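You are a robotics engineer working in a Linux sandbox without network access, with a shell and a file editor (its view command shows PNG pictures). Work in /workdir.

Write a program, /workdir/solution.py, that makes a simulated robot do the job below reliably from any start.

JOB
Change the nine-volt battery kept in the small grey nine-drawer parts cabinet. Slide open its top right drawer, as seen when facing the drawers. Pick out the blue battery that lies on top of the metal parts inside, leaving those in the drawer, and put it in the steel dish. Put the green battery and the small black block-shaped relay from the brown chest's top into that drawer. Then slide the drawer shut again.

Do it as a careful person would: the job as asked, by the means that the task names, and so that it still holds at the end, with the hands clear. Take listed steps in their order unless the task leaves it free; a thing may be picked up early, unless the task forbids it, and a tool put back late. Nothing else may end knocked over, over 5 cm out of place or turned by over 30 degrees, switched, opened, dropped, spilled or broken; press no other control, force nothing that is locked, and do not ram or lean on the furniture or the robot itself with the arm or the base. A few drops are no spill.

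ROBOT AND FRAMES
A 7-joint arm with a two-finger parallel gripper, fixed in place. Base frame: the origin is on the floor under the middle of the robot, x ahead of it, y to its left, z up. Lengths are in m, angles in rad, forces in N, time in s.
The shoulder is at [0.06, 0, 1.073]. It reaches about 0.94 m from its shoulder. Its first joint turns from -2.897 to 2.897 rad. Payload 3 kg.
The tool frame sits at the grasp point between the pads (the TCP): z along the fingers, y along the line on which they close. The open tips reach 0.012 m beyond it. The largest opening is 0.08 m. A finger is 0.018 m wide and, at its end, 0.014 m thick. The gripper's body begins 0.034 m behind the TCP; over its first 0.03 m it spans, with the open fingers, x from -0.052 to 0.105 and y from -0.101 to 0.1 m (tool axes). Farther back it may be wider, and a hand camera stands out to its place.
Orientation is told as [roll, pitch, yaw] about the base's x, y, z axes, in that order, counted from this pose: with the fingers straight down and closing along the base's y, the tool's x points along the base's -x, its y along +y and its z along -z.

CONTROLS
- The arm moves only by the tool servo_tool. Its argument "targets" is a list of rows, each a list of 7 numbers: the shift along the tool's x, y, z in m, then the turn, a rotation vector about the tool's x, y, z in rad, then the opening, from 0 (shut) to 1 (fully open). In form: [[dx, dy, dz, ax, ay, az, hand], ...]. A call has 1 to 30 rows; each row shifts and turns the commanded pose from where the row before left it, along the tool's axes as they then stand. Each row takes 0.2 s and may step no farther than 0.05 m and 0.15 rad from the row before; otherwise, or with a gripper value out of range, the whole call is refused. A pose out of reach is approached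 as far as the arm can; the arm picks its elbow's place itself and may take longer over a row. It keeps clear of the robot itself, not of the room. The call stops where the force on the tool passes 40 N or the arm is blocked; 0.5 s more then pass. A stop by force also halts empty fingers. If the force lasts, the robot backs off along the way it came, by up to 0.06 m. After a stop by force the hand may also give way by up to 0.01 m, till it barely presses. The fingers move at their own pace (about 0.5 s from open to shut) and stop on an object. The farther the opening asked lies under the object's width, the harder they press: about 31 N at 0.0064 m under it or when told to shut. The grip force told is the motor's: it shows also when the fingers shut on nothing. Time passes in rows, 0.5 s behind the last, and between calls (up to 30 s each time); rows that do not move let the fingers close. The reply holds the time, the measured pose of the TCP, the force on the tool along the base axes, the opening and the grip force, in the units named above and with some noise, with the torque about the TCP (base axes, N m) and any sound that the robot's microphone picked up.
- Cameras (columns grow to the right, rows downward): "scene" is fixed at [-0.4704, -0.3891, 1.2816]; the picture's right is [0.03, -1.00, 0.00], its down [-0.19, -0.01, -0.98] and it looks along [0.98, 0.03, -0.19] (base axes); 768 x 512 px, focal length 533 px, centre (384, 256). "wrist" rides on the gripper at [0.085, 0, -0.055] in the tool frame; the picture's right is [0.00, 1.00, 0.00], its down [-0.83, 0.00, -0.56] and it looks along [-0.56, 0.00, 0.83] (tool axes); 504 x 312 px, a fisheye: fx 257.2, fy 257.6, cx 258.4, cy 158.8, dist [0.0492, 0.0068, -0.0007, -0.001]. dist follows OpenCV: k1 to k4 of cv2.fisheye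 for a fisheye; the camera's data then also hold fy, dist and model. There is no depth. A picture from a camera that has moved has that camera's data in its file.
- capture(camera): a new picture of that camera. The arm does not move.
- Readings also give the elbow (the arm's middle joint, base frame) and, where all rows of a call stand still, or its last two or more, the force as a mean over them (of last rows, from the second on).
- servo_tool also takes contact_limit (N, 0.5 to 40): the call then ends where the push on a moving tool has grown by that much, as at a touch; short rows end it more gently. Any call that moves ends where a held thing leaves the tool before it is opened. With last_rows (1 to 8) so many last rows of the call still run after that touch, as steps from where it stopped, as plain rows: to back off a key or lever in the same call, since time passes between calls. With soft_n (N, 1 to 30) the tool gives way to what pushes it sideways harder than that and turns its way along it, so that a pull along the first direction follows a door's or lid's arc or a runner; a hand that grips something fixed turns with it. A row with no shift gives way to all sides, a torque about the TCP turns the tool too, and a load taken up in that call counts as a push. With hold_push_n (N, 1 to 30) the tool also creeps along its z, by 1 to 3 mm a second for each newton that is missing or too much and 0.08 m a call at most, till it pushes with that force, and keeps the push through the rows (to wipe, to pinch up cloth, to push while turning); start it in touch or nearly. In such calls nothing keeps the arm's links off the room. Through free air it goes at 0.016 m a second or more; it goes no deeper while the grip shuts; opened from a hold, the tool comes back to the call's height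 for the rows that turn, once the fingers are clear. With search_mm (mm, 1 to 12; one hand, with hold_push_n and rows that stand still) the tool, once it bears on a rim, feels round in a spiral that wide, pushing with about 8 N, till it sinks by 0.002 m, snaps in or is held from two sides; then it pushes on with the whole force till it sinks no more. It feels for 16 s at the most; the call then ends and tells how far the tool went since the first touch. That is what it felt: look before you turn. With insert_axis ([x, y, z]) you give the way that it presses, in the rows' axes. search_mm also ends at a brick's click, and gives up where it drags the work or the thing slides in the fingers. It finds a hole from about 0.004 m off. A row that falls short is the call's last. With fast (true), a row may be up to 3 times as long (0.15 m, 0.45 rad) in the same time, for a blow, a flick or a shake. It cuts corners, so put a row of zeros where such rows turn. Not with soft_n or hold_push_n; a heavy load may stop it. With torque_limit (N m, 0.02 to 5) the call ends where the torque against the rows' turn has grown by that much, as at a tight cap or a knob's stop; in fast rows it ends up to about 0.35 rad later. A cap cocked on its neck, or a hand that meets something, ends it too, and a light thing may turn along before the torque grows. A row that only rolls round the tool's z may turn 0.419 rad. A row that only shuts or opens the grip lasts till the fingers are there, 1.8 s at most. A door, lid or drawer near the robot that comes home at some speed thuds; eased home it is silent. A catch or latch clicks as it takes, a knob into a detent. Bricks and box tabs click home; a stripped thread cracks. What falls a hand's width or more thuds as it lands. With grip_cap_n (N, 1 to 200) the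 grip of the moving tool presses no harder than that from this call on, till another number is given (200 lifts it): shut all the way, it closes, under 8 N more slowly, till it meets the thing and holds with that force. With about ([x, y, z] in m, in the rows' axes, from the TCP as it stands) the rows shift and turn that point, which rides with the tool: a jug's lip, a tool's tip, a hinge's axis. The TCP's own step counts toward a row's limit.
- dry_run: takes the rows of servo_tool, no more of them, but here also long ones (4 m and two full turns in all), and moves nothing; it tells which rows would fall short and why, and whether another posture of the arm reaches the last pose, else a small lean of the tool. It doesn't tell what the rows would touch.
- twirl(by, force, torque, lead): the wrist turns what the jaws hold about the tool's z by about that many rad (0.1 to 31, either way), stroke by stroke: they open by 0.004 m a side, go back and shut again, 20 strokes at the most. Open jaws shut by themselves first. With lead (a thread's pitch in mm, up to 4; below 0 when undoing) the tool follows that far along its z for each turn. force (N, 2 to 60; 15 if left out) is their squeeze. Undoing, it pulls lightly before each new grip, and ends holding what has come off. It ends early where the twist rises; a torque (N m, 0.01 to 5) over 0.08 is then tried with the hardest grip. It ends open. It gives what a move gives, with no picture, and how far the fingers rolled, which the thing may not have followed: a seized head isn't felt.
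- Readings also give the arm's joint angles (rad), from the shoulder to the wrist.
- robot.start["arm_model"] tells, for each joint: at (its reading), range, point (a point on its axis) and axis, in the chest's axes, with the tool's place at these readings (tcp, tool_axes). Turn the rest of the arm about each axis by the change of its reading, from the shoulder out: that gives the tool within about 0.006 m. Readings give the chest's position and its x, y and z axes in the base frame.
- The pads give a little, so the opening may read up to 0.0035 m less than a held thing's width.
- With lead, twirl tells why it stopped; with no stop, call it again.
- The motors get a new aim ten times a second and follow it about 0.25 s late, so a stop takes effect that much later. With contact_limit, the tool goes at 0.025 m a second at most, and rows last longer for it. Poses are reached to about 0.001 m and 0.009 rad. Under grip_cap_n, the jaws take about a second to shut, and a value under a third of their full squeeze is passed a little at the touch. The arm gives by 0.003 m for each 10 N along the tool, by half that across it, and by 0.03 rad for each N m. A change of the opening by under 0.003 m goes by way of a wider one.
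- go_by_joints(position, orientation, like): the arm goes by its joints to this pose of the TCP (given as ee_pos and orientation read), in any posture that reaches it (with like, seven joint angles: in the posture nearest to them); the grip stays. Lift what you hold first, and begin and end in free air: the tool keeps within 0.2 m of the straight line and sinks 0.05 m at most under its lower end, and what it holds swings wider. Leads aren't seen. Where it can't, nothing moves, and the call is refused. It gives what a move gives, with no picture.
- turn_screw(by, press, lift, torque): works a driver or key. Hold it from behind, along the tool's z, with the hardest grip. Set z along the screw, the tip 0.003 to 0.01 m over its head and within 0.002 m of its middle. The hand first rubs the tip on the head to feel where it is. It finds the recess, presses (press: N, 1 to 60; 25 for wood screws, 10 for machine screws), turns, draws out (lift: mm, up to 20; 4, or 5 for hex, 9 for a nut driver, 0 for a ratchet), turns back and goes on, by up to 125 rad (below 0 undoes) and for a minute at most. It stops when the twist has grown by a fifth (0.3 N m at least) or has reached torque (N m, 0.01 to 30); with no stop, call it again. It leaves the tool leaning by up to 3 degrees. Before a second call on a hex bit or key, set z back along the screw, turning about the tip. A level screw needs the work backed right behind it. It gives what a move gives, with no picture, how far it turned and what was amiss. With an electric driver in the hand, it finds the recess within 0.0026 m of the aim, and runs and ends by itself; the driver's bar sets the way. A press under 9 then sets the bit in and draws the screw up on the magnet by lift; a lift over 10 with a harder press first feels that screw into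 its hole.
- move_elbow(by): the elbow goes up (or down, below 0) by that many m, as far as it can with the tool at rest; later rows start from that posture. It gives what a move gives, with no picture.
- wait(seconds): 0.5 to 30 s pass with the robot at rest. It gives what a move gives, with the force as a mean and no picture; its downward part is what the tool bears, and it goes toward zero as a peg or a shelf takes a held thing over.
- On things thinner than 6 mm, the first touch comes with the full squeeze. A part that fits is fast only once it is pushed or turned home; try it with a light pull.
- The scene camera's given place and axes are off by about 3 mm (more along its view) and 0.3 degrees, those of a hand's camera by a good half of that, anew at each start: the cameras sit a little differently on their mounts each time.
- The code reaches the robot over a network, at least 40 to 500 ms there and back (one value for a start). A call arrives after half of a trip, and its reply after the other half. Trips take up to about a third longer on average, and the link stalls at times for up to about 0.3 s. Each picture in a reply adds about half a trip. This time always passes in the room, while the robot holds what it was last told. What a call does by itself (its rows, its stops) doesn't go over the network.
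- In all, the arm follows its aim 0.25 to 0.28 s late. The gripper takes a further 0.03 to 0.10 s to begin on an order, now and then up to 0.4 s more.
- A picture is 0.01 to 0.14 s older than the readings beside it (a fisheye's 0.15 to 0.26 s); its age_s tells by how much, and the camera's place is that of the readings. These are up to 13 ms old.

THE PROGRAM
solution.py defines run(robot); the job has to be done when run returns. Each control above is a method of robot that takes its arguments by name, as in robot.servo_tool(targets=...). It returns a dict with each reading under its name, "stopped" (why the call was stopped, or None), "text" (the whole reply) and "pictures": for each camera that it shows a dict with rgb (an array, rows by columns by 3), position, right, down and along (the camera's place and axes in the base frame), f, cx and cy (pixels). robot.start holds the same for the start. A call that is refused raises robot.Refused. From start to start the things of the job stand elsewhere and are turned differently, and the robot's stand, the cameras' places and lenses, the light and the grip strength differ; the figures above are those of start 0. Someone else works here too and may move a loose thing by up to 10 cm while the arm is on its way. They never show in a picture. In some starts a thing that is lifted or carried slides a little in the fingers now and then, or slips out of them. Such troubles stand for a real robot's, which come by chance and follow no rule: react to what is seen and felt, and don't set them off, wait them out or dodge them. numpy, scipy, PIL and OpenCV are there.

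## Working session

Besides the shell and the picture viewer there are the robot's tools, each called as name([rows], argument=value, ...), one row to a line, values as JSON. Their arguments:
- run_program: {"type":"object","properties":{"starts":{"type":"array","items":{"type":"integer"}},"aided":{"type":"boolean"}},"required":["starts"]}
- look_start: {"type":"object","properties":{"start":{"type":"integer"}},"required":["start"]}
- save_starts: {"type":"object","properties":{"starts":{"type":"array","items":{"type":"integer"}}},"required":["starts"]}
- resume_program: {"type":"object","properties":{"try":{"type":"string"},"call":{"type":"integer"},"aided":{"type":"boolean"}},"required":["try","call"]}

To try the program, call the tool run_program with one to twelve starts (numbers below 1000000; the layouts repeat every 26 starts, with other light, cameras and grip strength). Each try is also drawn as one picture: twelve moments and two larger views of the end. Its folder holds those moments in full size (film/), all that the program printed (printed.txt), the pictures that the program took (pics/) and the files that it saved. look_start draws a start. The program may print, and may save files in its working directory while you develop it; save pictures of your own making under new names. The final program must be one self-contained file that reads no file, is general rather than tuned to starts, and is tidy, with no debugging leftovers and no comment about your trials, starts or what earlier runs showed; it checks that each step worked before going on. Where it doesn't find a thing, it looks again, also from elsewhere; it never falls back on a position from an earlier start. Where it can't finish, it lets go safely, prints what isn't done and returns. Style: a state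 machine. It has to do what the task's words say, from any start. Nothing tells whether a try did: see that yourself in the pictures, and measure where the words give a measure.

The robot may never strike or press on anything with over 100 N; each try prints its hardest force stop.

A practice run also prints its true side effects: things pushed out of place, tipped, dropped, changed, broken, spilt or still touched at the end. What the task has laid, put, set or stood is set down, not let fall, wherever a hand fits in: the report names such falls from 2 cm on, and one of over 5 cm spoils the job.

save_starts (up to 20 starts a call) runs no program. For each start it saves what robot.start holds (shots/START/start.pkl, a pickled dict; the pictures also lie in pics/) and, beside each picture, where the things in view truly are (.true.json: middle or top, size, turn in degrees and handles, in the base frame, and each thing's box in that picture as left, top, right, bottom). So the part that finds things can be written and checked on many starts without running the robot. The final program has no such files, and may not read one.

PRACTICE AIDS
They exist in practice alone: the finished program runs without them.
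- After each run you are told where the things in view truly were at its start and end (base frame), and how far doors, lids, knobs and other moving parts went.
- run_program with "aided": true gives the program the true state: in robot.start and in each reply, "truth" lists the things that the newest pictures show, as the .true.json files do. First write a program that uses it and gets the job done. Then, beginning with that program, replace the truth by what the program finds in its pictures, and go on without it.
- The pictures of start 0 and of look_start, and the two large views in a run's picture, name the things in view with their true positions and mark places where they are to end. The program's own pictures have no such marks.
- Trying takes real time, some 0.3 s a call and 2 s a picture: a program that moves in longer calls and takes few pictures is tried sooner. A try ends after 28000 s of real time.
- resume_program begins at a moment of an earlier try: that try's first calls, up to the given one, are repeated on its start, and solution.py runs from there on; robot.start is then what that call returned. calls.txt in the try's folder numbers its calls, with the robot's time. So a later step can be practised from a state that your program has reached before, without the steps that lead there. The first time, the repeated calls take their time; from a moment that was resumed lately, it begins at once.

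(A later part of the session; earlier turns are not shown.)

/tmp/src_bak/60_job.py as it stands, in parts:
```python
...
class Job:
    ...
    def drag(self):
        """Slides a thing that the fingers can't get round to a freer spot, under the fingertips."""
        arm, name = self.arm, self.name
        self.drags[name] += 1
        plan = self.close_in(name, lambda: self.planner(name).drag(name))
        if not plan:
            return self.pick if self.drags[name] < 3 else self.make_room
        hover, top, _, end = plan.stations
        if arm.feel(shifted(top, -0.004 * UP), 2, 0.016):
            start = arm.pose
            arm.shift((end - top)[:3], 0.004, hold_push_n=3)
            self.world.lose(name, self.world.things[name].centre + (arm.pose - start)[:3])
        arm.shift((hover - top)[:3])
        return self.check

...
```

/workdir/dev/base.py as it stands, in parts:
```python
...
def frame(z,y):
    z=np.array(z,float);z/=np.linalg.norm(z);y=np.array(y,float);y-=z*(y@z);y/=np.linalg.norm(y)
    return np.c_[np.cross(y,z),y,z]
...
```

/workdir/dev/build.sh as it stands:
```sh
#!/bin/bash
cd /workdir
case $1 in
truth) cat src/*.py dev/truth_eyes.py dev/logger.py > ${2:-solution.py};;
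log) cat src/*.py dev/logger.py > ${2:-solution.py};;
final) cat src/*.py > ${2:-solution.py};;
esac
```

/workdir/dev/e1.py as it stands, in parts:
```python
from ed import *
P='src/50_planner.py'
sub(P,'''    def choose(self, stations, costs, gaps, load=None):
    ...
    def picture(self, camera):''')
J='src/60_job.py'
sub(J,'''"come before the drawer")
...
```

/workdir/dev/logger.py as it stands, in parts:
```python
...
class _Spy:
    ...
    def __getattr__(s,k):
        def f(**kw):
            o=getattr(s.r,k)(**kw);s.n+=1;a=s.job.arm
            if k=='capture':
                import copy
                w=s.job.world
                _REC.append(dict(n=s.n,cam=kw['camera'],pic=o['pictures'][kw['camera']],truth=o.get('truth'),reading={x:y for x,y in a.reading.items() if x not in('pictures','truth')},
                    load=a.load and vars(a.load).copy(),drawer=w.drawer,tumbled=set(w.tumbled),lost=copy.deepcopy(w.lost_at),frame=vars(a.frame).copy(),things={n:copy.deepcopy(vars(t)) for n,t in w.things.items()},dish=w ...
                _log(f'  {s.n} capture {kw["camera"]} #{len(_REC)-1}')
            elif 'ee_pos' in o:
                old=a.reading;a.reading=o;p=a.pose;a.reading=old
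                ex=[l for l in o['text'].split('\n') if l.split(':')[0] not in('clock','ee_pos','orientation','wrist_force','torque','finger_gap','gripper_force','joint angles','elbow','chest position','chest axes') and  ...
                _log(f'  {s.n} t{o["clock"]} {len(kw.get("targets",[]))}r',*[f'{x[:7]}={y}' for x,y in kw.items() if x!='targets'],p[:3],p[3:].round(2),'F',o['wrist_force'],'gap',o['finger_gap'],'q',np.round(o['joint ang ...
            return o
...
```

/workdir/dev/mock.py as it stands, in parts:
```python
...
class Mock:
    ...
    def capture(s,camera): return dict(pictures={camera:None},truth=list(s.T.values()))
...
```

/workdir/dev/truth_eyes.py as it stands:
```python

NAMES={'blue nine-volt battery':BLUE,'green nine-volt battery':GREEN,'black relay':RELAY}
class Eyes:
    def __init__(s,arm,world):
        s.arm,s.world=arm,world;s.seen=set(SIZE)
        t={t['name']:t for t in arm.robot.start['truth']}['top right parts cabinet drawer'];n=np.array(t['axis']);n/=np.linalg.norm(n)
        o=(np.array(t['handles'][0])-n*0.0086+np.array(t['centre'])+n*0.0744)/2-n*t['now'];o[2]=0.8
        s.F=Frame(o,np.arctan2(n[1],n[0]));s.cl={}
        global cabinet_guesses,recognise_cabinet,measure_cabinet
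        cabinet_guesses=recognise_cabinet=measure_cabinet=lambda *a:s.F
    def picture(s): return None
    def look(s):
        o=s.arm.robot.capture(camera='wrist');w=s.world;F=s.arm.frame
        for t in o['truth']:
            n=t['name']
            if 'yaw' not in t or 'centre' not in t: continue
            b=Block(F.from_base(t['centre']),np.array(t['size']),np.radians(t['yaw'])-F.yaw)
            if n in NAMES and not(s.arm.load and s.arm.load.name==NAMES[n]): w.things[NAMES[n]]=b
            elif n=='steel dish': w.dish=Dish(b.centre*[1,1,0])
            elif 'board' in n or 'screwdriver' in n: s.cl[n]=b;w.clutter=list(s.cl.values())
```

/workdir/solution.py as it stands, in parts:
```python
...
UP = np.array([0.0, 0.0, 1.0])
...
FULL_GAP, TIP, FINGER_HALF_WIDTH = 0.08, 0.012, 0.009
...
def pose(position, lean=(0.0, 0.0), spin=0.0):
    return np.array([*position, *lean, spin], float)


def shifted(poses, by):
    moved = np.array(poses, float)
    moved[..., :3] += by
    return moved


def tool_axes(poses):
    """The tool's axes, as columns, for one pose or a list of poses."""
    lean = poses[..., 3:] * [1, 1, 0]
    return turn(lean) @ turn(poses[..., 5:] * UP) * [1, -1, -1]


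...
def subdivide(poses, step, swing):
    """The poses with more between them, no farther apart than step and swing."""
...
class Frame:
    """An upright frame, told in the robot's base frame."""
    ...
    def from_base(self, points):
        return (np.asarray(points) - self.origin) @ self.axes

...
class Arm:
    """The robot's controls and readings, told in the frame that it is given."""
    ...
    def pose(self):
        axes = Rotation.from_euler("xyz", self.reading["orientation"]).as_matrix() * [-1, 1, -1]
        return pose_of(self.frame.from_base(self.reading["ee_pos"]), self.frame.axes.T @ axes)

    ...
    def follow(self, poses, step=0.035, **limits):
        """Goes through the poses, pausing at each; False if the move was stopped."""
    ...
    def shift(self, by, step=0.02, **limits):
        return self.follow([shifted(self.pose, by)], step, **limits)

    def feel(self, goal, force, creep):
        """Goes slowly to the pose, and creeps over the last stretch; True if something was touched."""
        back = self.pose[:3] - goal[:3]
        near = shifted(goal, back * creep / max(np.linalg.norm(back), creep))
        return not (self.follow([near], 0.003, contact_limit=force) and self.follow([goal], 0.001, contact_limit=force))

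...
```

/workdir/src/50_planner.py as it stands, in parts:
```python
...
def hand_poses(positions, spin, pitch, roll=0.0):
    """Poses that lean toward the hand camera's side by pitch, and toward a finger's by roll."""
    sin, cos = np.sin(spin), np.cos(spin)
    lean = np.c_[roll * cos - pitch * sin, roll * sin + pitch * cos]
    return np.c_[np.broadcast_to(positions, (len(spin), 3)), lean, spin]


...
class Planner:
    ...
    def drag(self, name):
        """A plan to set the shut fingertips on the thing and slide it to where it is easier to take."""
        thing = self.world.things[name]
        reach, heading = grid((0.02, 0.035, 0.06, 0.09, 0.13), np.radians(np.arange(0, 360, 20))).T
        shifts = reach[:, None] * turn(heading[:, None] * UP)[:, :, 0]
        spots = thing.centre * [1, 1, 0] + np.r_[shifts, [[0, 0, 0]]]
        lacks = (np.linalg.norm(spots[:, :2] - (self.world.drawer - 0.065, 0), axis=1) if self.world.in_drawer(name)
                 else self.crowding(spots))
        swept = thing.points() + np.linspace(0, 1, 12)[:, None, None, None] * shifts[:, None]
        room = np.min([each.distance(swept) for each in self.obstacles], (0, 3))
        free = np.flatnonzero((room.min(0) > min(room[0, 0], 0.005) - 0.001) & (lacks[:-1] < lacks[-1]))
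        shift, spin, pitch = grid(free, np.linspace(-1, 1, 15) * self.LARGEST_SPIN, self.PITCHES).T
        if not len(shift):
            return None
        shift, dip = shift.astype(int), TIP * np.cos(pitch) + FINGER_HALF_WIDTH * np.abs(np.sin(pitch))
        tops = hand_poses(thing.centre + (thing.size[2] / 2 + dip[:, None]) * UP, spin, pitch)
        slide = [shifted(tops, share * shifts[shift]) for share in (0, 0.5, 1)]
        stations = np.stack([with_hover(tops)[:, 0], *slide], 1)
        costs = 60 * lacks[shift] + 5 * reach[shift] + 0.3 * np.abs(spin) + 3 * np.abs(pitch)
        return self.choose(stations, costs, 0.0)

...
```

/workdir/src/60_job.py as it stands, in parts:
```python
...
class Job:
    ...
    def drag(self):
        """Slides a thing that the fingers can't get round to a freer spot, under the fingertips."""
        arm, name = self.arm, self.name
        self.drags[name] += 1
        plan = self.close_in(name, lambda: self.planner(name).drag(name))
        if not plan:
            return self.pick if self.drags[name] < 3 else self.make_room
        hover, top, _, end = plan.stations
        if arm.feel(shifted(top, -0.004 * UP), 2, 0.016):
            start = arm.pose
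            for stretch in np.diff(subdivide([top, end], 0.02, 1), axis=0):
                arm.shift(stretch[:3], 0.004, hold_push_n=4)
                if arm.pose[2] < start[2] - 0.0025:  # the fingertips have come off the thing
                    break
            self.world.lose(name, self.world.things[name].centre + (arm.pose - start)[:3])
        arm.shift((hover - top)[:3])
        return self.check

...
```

```bash
cd /workdir && python3 - <<'EOF'
p='src/60_job.py'; s=open(p).read()
s=s.replace('hold_push_n=4','hold_push_n=3')
open(p,'w').write(s)
p='src/50_planner.py'; s=open(p).read()
old=s[s.index("        shift, dip = shift.astype(int)"):s.index("        slide = [shifted(tops")]
new='''        shift, tops = shift.astype(int), hand_poses(thing.centre + thing.size[2] / 2 * UP, spin, pitch)
        axes = tool_axes(tops)
        tops[:, :3] -= FINGER_HALF_WIDTH * np.sign(pitch)[:, None] * axes[:, :, 0] + TIP * axes[:, :, 2]
'''
s=s.replace(old,new)
s=s.replace('"""A plan to set the shut fingertips on the thing and slide it to where it is easier to take."""','"""A plan to set the shut fingertips\' low edge on the thing and slide it to where it is easier to take."""')
open(p,'w').write(s)
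EOF
cat src/*.py > solution.py; cat >> solution.py <<'EOF'


def run(robot):
    np.set_printoptions(precision=4,suppress=True)
    arm=Arm(robot); arm.frame=Frame(np.array([0.361,0.433,0.8]),np.radians(-135))
    p=arm.pose; arm.shift((-0.0067,0,0.012)); arm.feel(shifted(p,(-0.0067,0,-0.004)),2,0.016)
    start=arm.pose; print(start)
    for stretch in np.diff(subdivide([start, shifted(start,(0.0996,-0.0836,0))], 0.02, 1), axis=0):
        arm.shift(stretch[:3], 0.004, hold_push_n=3)
        print(arm.pose[:3],arm.reading['wrist_force'],arm.reading['stopped'])
        if arm.pose[2] < start[2] - 0.0025:
            break
    arm.shift((0.01,0,0.06))
EOF
```

```text
(no output)
```

resume_program(try="020_start86", call=30)

```text
start 86: the program ran to its end; ended at 77 s after 5 calls; force stops 0; side effects: none; picture: runs/033_start86/film.png
truly, at the start (base frame, m): top right parts cabinet drawer middle [0.413, 0.485, 1.032], slid to 0.0 (shut 0.0, open 0.125); steel dish middle [0.071, 0.688, 0.82], turned -73.0 degrees; green nine-volt battery middle [0.23, 0.444, 0.808], turned 94.0 degrees; black relay middle [0.205, 0.496, 0.808], turned -74.0 degrees; aluminium power unit middle [0.423, 0.494, 1.047], turned -45.0 degrees; top middle parts cabinet drawer middle [0.322, 0.576, 1.032], slid to 0.0 (shut 0.0, open 0.125)
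truly, at the end (base frame, m): top right parts cabinet drawer middle [0.413, 0.485, 1.032], slid to 0.0 (shut 0.0, open 0.125); steel dish middle [0.071, 0.688, 0.82], turned -73.0 degrees; green nine-volt battery middle [0.137, 0.433, 0.808], turned 45.0 degrees; black relay middle [0.205, 0.497, 0.808], turned -74.0 degrees; bottom middle parts cabinet drawer middle [0.322, 0.576, 0.838], slid to 0.0 (shut 0.0, open 0.125); middle middle parts cabinet drawer middle [0.322, 0.576, 0.935], slid to 0.0 (shut 0.0, open 0.125); bottom left parts cabinet drawer middle [0.23, 0.668, 0.838], slid to 0.0 (shut 0.0, open 0.125); black electrolytic capacitor middle [0.231, 0.669, 0.827], turned -135.0 degrees; middle left parts cabinet drawer middle [0.23, 0.668, 0.935], slid to 0.0 (shut 0.0, open 0.125); small green circuit board middle [0.0, 0.58, 0.806], turned -60.0 degrees; top middle parts cabinet drawer middle [0.322, 0.576, 1.032], slid to 0.0 (shut 0.0, open 0.125); bottom right parts cabinet drawer middle [0.413, 0.485, 0.838], slid to 0.0 (shut 0.0, open 0.125); middle right parts cabinet drawer middle [0.413, 0.485, 0.935], slid to 0.0 (shut 0.0, open 0.125); yellow film capacitor middle [0.414, 0.486, 0.819], turned -125.0 degrees; top left parts cabinet drawer middle [0.23, 0.668, 1.032], slid to 0.0 (shut 0.0, open 0.125); aluminium power unit middle [0.423, 0.494, 1.047], turned -45.0 degrees
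truly, parts that move: top right parts cabinet drawer slides from 0 (shut) to 125 (open) mm: 0 at the start, 0 to 0 on the way, 0 at the end; top middle parts cabinet drawer slides from 0 (shut) to 125 (open) mm: 0 at the start, 0 to 0 on the way, 0 at the end; bottom middle parts cabinet drawer slides from 0 (shut) to 125 (open) mm: 0 at the start, 0 to 0 on the way, 0 at the end; bottom left parts cabinet drawer slides from 0 (shut) to 125 (open) mm: 0 at the start, 0 to 0 on the way, 0 at the end; middle middle parts cabinet drawer slides from 0 (shut) to 125 (open) mm: 0 at the start, 0 to 0 on the way, 0 at the end; middle left parts cabinet drawer slides from 0 (shut) to 125 (open) mm: 0 at the start, 0 to 0 on the way, 0 at the end; bottom right parts cabinet drawer slides from 0 (shut) to 125 (open) mm: 0 at the start, 0 to 0 on the way, 0 at the end; middle right parts cabinet drawer slides from 0 (shut) to 125 (open) mm: 0 at the start, 0 to 0 on the way, 0 at the end
[ 0.0604 -0.155   0.0255  0.0028  0.178   0.0062]
[ 0.0742 -0.1665  0.0194] [0.4, 0.6, 0.8] None
```

```bash
cd /workdir && dev/build.sh final && md5sum solution.py
```

```text
4223323e1c1ec0c92d705af5183fed55  solution.py
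```

```bash
cd /workdir && cat src/*.py > solution.py; cat >> solution.py <<'EOF'


def run(robot):
    np.set_printoptions(precision=4,suppress=True)
    arm=Arm(robot); arm.frame=Frame(np.array([0.361,0.433,0.8]),np.radians(-135))
    pics=[]
    def show(tag):
        o=robot.capture(camera='wrist'); pics.append(o['pictures']['wrist']['rgb'][110:290,150:370])
        t=[x for x in o.get('truth',[]) if 'relay' in x['name']]
        print(tag,arm.pose[:3],arm.reading['wrist_force'],arm.gap,(arm.reading['stopped'] or '')[:20],[(arm.frame.from_base(x['centre']),x['size'],x['yaw']) for x in t])
    show('at')
    p=arm.pose; arm.shift((0,0,0.012)); show('up')
    arm.shift((-0.0067,0,0)); show('over')
    arm.feel(shifted(p,(-0.0067,0,-0.004)),2,0.016); show('down')
    for k in range(2):
        arm.shift((0.007,-0.006,0),0.004,hold_push_n=3); show('drag')
    cv2.imwrite('m.png',cv2.resize(np.vstack([np.hstack(pics[:3]),np.hstack(pics[3:])])[...,::-1],None,fx=2,fy=2))
EOF
```

```text
(no output)
```

resume_program(try="020_start86", call=30, aided=true)

```text
start 86: the program ran to its end; ended at 81 s after 12 calls; force stops 0; side effects: none; picture: runs/034_start86/film.png
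truly, at the start (base frame, m): top right parts cabinet drawer middle [0.413, 0.485, 1.032], slid to 0.0 (shut 0.0, open 0.125); steel dish middle [0.071, 0.688, 0.82], turned -73.0 degrees; green nine-volt battery middle [0.23, 0.444, 0.808], turned 94.0 degrees; black relay middle [0.205, 0.496, 0.808], turned -74.0 degrees; aluminium power unit middle [0.423, 0.494, 1.047], turned -45.0 degrees; top middle parts cabinet drawer middle [0.322, 0.576, 1.032], slid to 0.0 (shut 0.0, open 0.125)
truly, at the end (base frame, m): top right parts cabinet drawer middle [0.413, 0.485, 1.032], slid to 0.0 (shut 0.0, open 0.125); steel dish middle [0.071, 0.688, 0.82], turned -73.0 degrees; green nine-volt battery middle [0.137, 0.433, 0.808], turned 45.0 degrees; black relay middle [0.205, 0.497, 0.808], turned -74.0 degrees; bottom middle parts cabinet drawer middle [0.322, 0.576, 0.838], slid to 0.0 (shut 0.0, open 0.125); bottom left parts cabinet drawer middle [0.23, 0.668, 0.838], slid to 0.0 (shut 0.0, open 0.125); black electrolytic capacitor middle [0.231, 0.669, 0.827], turned -135.0 degrees; middle middle parts cabinet drawer middle [0.322, 0.576, 0.935], slid to 0.0 (shut 0.0, open 0.125); small green circuit board middle [0.0, 0.58, 0.806], turned -60.0 degrees; middle left parts cabinet drawer middle [0.23, 0.668, 0.935], slid to 0.0 (shut 0.0, open 0.125); bottom right parts cabinet drawer middle [0.413, 0.485, 0.838], slid to 0.0 (shut 0.0, open 0.125); middle right parts cabinet drawer middle [0.413, 0.485, 0.935], slid to 0.0 (shut 0.0, open 0.125); top middle parts cabinet drawer middle [0.322, 0.576, 1.032], slid to 0.0 (shut 0.0, open 0.125); top brown chest drawer middle [0.024, 0.604, 0.642], slid to 0.0 (shut 0.0, open 0.343); top left parts cabinet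 drawer middle [0.23, 0.668, 1.032], slid to 0.0 (shut 0.0, open 0.125); aluminium power unit middle [0.423, 0.494, 1.047], turned -45.0 degrees
truly, parts that move: top right parts cabinet drawer slides from 0 (shut) to 125 (open) mm: 0 at the start, 0 to 0 on the way, 0 at the end; top middle parts cabinet drawer slides from 0 (shut) to 125 (open) mm: 0 at the start, 0 to 0 on the way, 0 at the end; bottom middle parts cabinet drawer slides from 0 (shut) to 125 (open) mm: 0 at the start, 0 to 0 on the way, 0 at the end; bottom left parts cabinet drawer slides from 0 (shut) to 125 (open) mm: 0 at the start, 0 to 0 on the way, 0 at the end; middle middle parts cabinet drawer slides from 0 (shut) to 125 (open) mm: 0 at the start, 0 to 0 on the way, 0 at the end; middle left parts cabinet drawer slides from 0 (shut) to 125 (open) mm: 0 at the start, 0 to 0 on the way, 0 at the end; bottom right parts cabinet drawer slides from 0 (shut) to 125 (open) mm: 0 at the start, 0 to 0 on the way, 0 at the end; middle right parts cabinet drawer slides from 0 (shut) to 125 (open) mm: 0 at the start, 0 to 0 on the way, 0 at the end
at [ 0.067  -0.1554  0.0296] [-0.4, -0.6, -0.4] 0.0 stopped in row 14: t [(array([ 0.0651, -0.1556,  0.008 ]), [0.028, 0.014, 0.016], -74.0)]
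up [ 0.0669 -0.155   0.0415] [0.0, -0.9, 0.2] 0.0799  [(array([ 0.0651, -0.1556,  0.008 ]), [0.028, 0.014, 0.016], -74.0)]
over [ 0.0602 -0.1551  0.0415] [0.0, -0.5, -0.1] 0.0799  [(array([ 0.0651, -0.1556,  0.008 ]), [0.028, 0.014, 0.016], -74.0)]
down [ 0.0607 -0.1553  0.0261] [0.0, -0.1, -0.1] 0.0799  [(array([ 0.0651, -0.1556,  0.008 ]), [0.028, 0.014, 0.016], -74.0)]
drag [ 0.0668 -0.1614  0.0218] [-0.1, -0.1, -0.6] 0.0799  [(array([ 0.0651, -0.1556,  0.008 ]), [0.028, 0.014, 0.016], -74.0)]
drag [ 0.0731 -0.1673  0.0169] [0.0, 0.2, -0.5] 0.0799  [(array([ 0.0651, -0.1556,  0.008 ]), [0.028, 0.014, 0.016], -74.0)]
```

```bash
cd /workdir && dev/build.sh final && python3 -c "
import cv2,glob,numpy as np
f=sorted(glob.glob('runs/*/m.png'))[-1];print(f)
a=cv2.imread(f).astype(float)/255;cv2.imwrite('dev/m1.png',(a**0.55*255).astype('uint8'))"
```

```text
runs/034_start86/m.png
```

View /workdir/dev/m1.png

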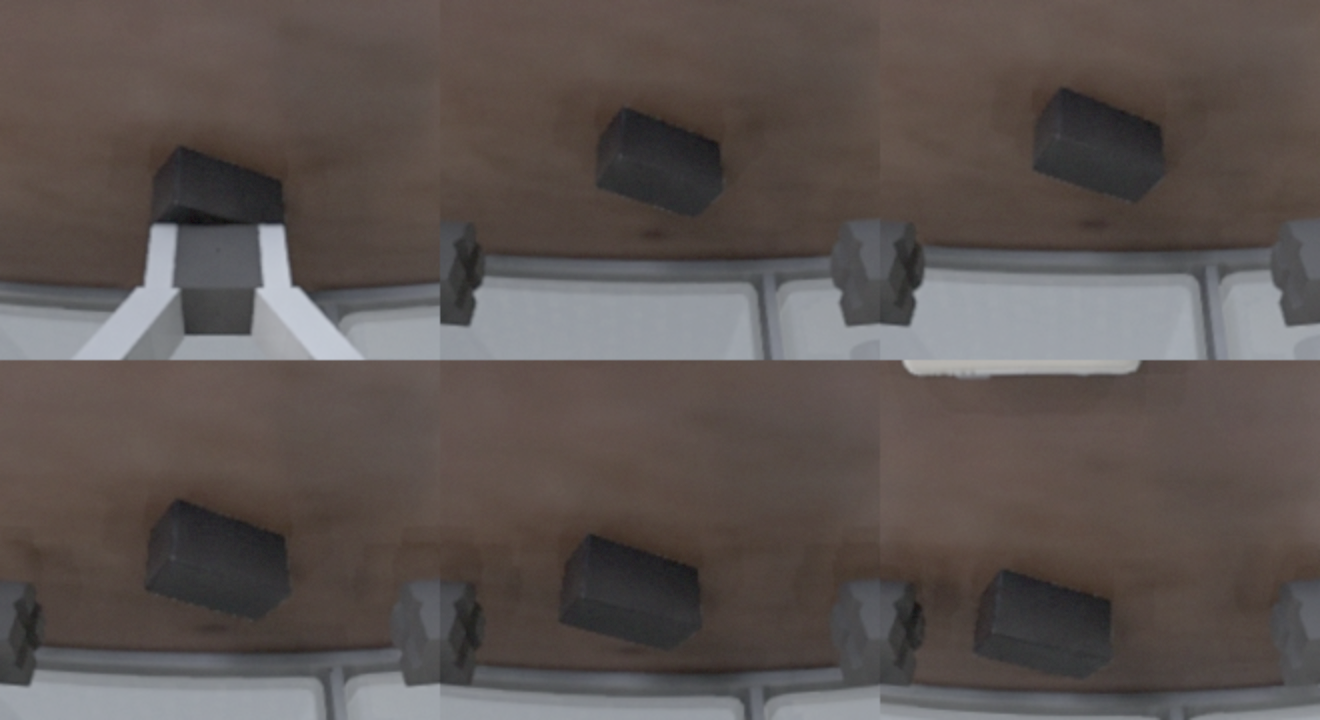

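```bash
cd /workdir && cat > dev/dragtest.py <<'EOF'


def run(robot):
    np.set_printoptions(precision=4,suppress=True)
    arm=Arm(robot); arm.frame=Frame(np.array([0.361,0.433,0.8]),np.radians(-135)); arm.opening=0
    def relay():
        o=robot.capture(camera='wrist')
        t=[x for x in o.get('truth',[]) if 'relay' in x['name']][0]
        return arm.frame.from_base(t['centre']),t['yaw']
    arm.shift((0,0,0.03))
    for off,way in ((-0.0067,(0.05,-0.042,0)),(-0.0067,(-0.046,0.04,0)),(0,(0.05,-0.042,0))):
        c,y=relay(); top=pose((c[0]+off,c[1],0.0294),(0,0.175))
        arm.follow([shifted(top,0.02*UP)],0.02); t=arm.feel(shifted(top,-0.004*UP),2,0.016)
        start=arm.pose; print('offset',off,'touch',t,start[:3])
        for stretch in np.diff(subdivide([start, shifted(start,way)], 0.02, 1), axis=0):
            arm.shift(stretch[:3], 0.004, hold_push_n=3)
            print('  ',arm.pose[:3],arm.reading['wrist_force'],arm.reading['stopped'])
            if arm.pose[2] < start[2] - 0.0025:
                break
        arm.shift((0,0,0.04)); c2,y2=relay(); print('  relay moved',c2-c,y2-y,'wanted',way)
EOF
cat src/*.py dev/dragtest.py > solution.py
```

```text
(no output)
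```

resume_program(try="020_start86", call=30, aided=true)

```text
start 86: the program ran to its end; ended at 121 s after 31 calls; force stops 0; side effects: none; picture: runs/035_start86/film.png
truly, at the start (base frame, m): top right parts cabinet drawer middle [0.413, 0.485, 1.032], slid to 0.0 (shut 0.0, open 0.125); steel dish middle [0.071, 0.688, 0.82], turned -73.0 degrees; green nine-volt battery middle [0.23, 0.444, 0.808], turned 94.0 degrees; black relay middle [0.205, 0.496, 0.808], turned -74.0 degrees; aluminium power unit middle [0.423, 0.494, 1.047], turned -45.0 degrees; top middle parts cabinet drawer middle [0.322, 0.576, 1.032], slid to 0.0 (shut 0.0, open 0.125)
truly, at the end (base frame, m): top right parts cabinet drawer middle [0.413, 0.485, 1.032], slid to 0.0 (shut 0.0, open 0.125); steel dish middle [0.071, 0.688, 0.82], turned -73.0 degrees; green nine-volt battery middle [0.137, 0.433, 0.808], turned 45.0 degrees; black relay middle [0.131, 0.488, 0.808], turned -73.0 degrees; small green circuit board middle [0.0, 0.58, 0.806], turned -60.0 degrees; bottom left parts cabinet drawer middle [0.23, 0.668, 0.838], slid to 0.0 (shut 0.0, open 0.125); bottom middle parts cabinet drawer middle [0.322, 0.576, 0.838], slid to 0.0 (shut 0.0, open 0.125); middle left parts cabinet drawer middle [0.23, 0.668, 0.935], slid to 0.0 (shut 0.0, open 0.125); middle middle parts cabinet drawer middle [0.322, 0.576, 0.935], slid to 0.0 (shut 0.0, open 0.125); top left parts cabinet drawer middle [0.23, 0.668, 1.032], slid to 0.0 (shut 0.0, open 0.125); top middle parts cabinet drawer middle [0.322, 0.576, 1.032], slid to 0.0 (shut 0.0, open 0.125); top brown chest drawer middle [0.024, 0.604, 0.642], slid to 0.0 (shut 0.0, open 0.343); bottom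 right parts cabinet drawer middle [0.413, 0.485, 0.838], slid to 0.0 (shut 0.0, open 0.125); yellow film capacitor middle [0.414, 0.486, 0.819], turned -125.0 degrees; middle right parts cabinet drawer middle [0.413, 0.485, 0.935], slid to 0.0 (shut 0.0, open 0.125); aluminium power unit middle [0.423, 0.494, 1.047], turned -45.0 degrees
truly, parts that move: top right parts cabinet drawer slides from 0 (shut) to 125 (open) mm: 0 at the start, 0 to 0 on the way, 0 at the end; top middle parts cabinet drawer slides from 0 (shut) to 125 (open) mm: 0 at the start, 0 to 0 on the way, 0 at the end; bottom middle parts cabinet drawer slides from 0 (shut) to 125 (open) mm: 0 at the start, 0 to 0 on the way, 0 at the end; bottom left parts cabinet drawer slides from 0 (shut) to 125 (open) mm: 0 at the start, 0 to 0 on the way, 0 at the end; middle middle parts cabinet drawer slides from 0 (shut) to 125 (open) mm: 0 at the start, 0 to 0 on the way, 0 at the end; middle left parts cabinet drawer slides from 0 (shut) to 125 (open) mm: 0 at the start, 0 to 0 on the way, 0 at the end; bottom right parts cabinet drawer slides from 0 (shut) to 125 (open) mm: 0 at the start, 0 to 0 on the way, 0 at the end; middle right parts cabinet drawer slides from 0 (shut) to 125 (open) mm: 0 at the start, 0 to 0 on the way, 0 at the end
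offset -0.0067 touch True [ 0.058  -0.1556  0.0295]
   [ 0.0703 -0.1663  0.0295] [0.7, 0.1, 3.8] None
   [ 0.0827 -0.1766  0.0296] [2.1, -0.9, 4.7] None
   [ 0.096  -0.1869  0.0295] [1.1, 1.3, 2.6] None
   [ 0.1092 -0.1973  0.0298] [1.0, 0.2, 3.0] None
  relay moved [ 0.0502 -0.0403  0.    ] 0.0 wanted (0.05, -0.042, 0)
offset -0.0067 touch True [ 0.108  -0.1952  0.0297]
   [ 0.0964 -0.1849  0.0295] [0.5, -0.6, 0.3] None
   [ 0.0853 -0.175   0.0293] [-0.8, -0.4, 3.1] None
   [ 0.0742 -0.1645  0.0296] [0.4, 0.0, -0.1] None
   [ 0.0626 -0.1552  0.0296] [-1.6, 0.9, 3.2] None
  relay moved [-0.0417  0.0361  0.    ] 1.0 wanted (-0.046, 0.04, 0)
offset 0 touch True [ 0.0734 -0.1605  0.0298]
   [ 0.0861 -0.1716  0.0295] [-0.6, 0.6, 3.3] None
   [ 0.0981 -0.1818  0.0295] [0.6, -0.7, 5.6] None
   [ 0.1113 -0.1923  0.0296] [0.4, -0.1, 3.1] None
   [ 0.1238 -0.2027  0.0296] [0.6, -0.1, 3.4] None
  relay moved [ 0.0502 -0.0417  0.    ] 0.0 wanted (0.05, -0.042, 0)
```

```bash
cd /workdir && dev/build.sh final && md5sum solution.py
```

```text
4223323e1c1ec0c92d705af5183fed55  solution.py
```

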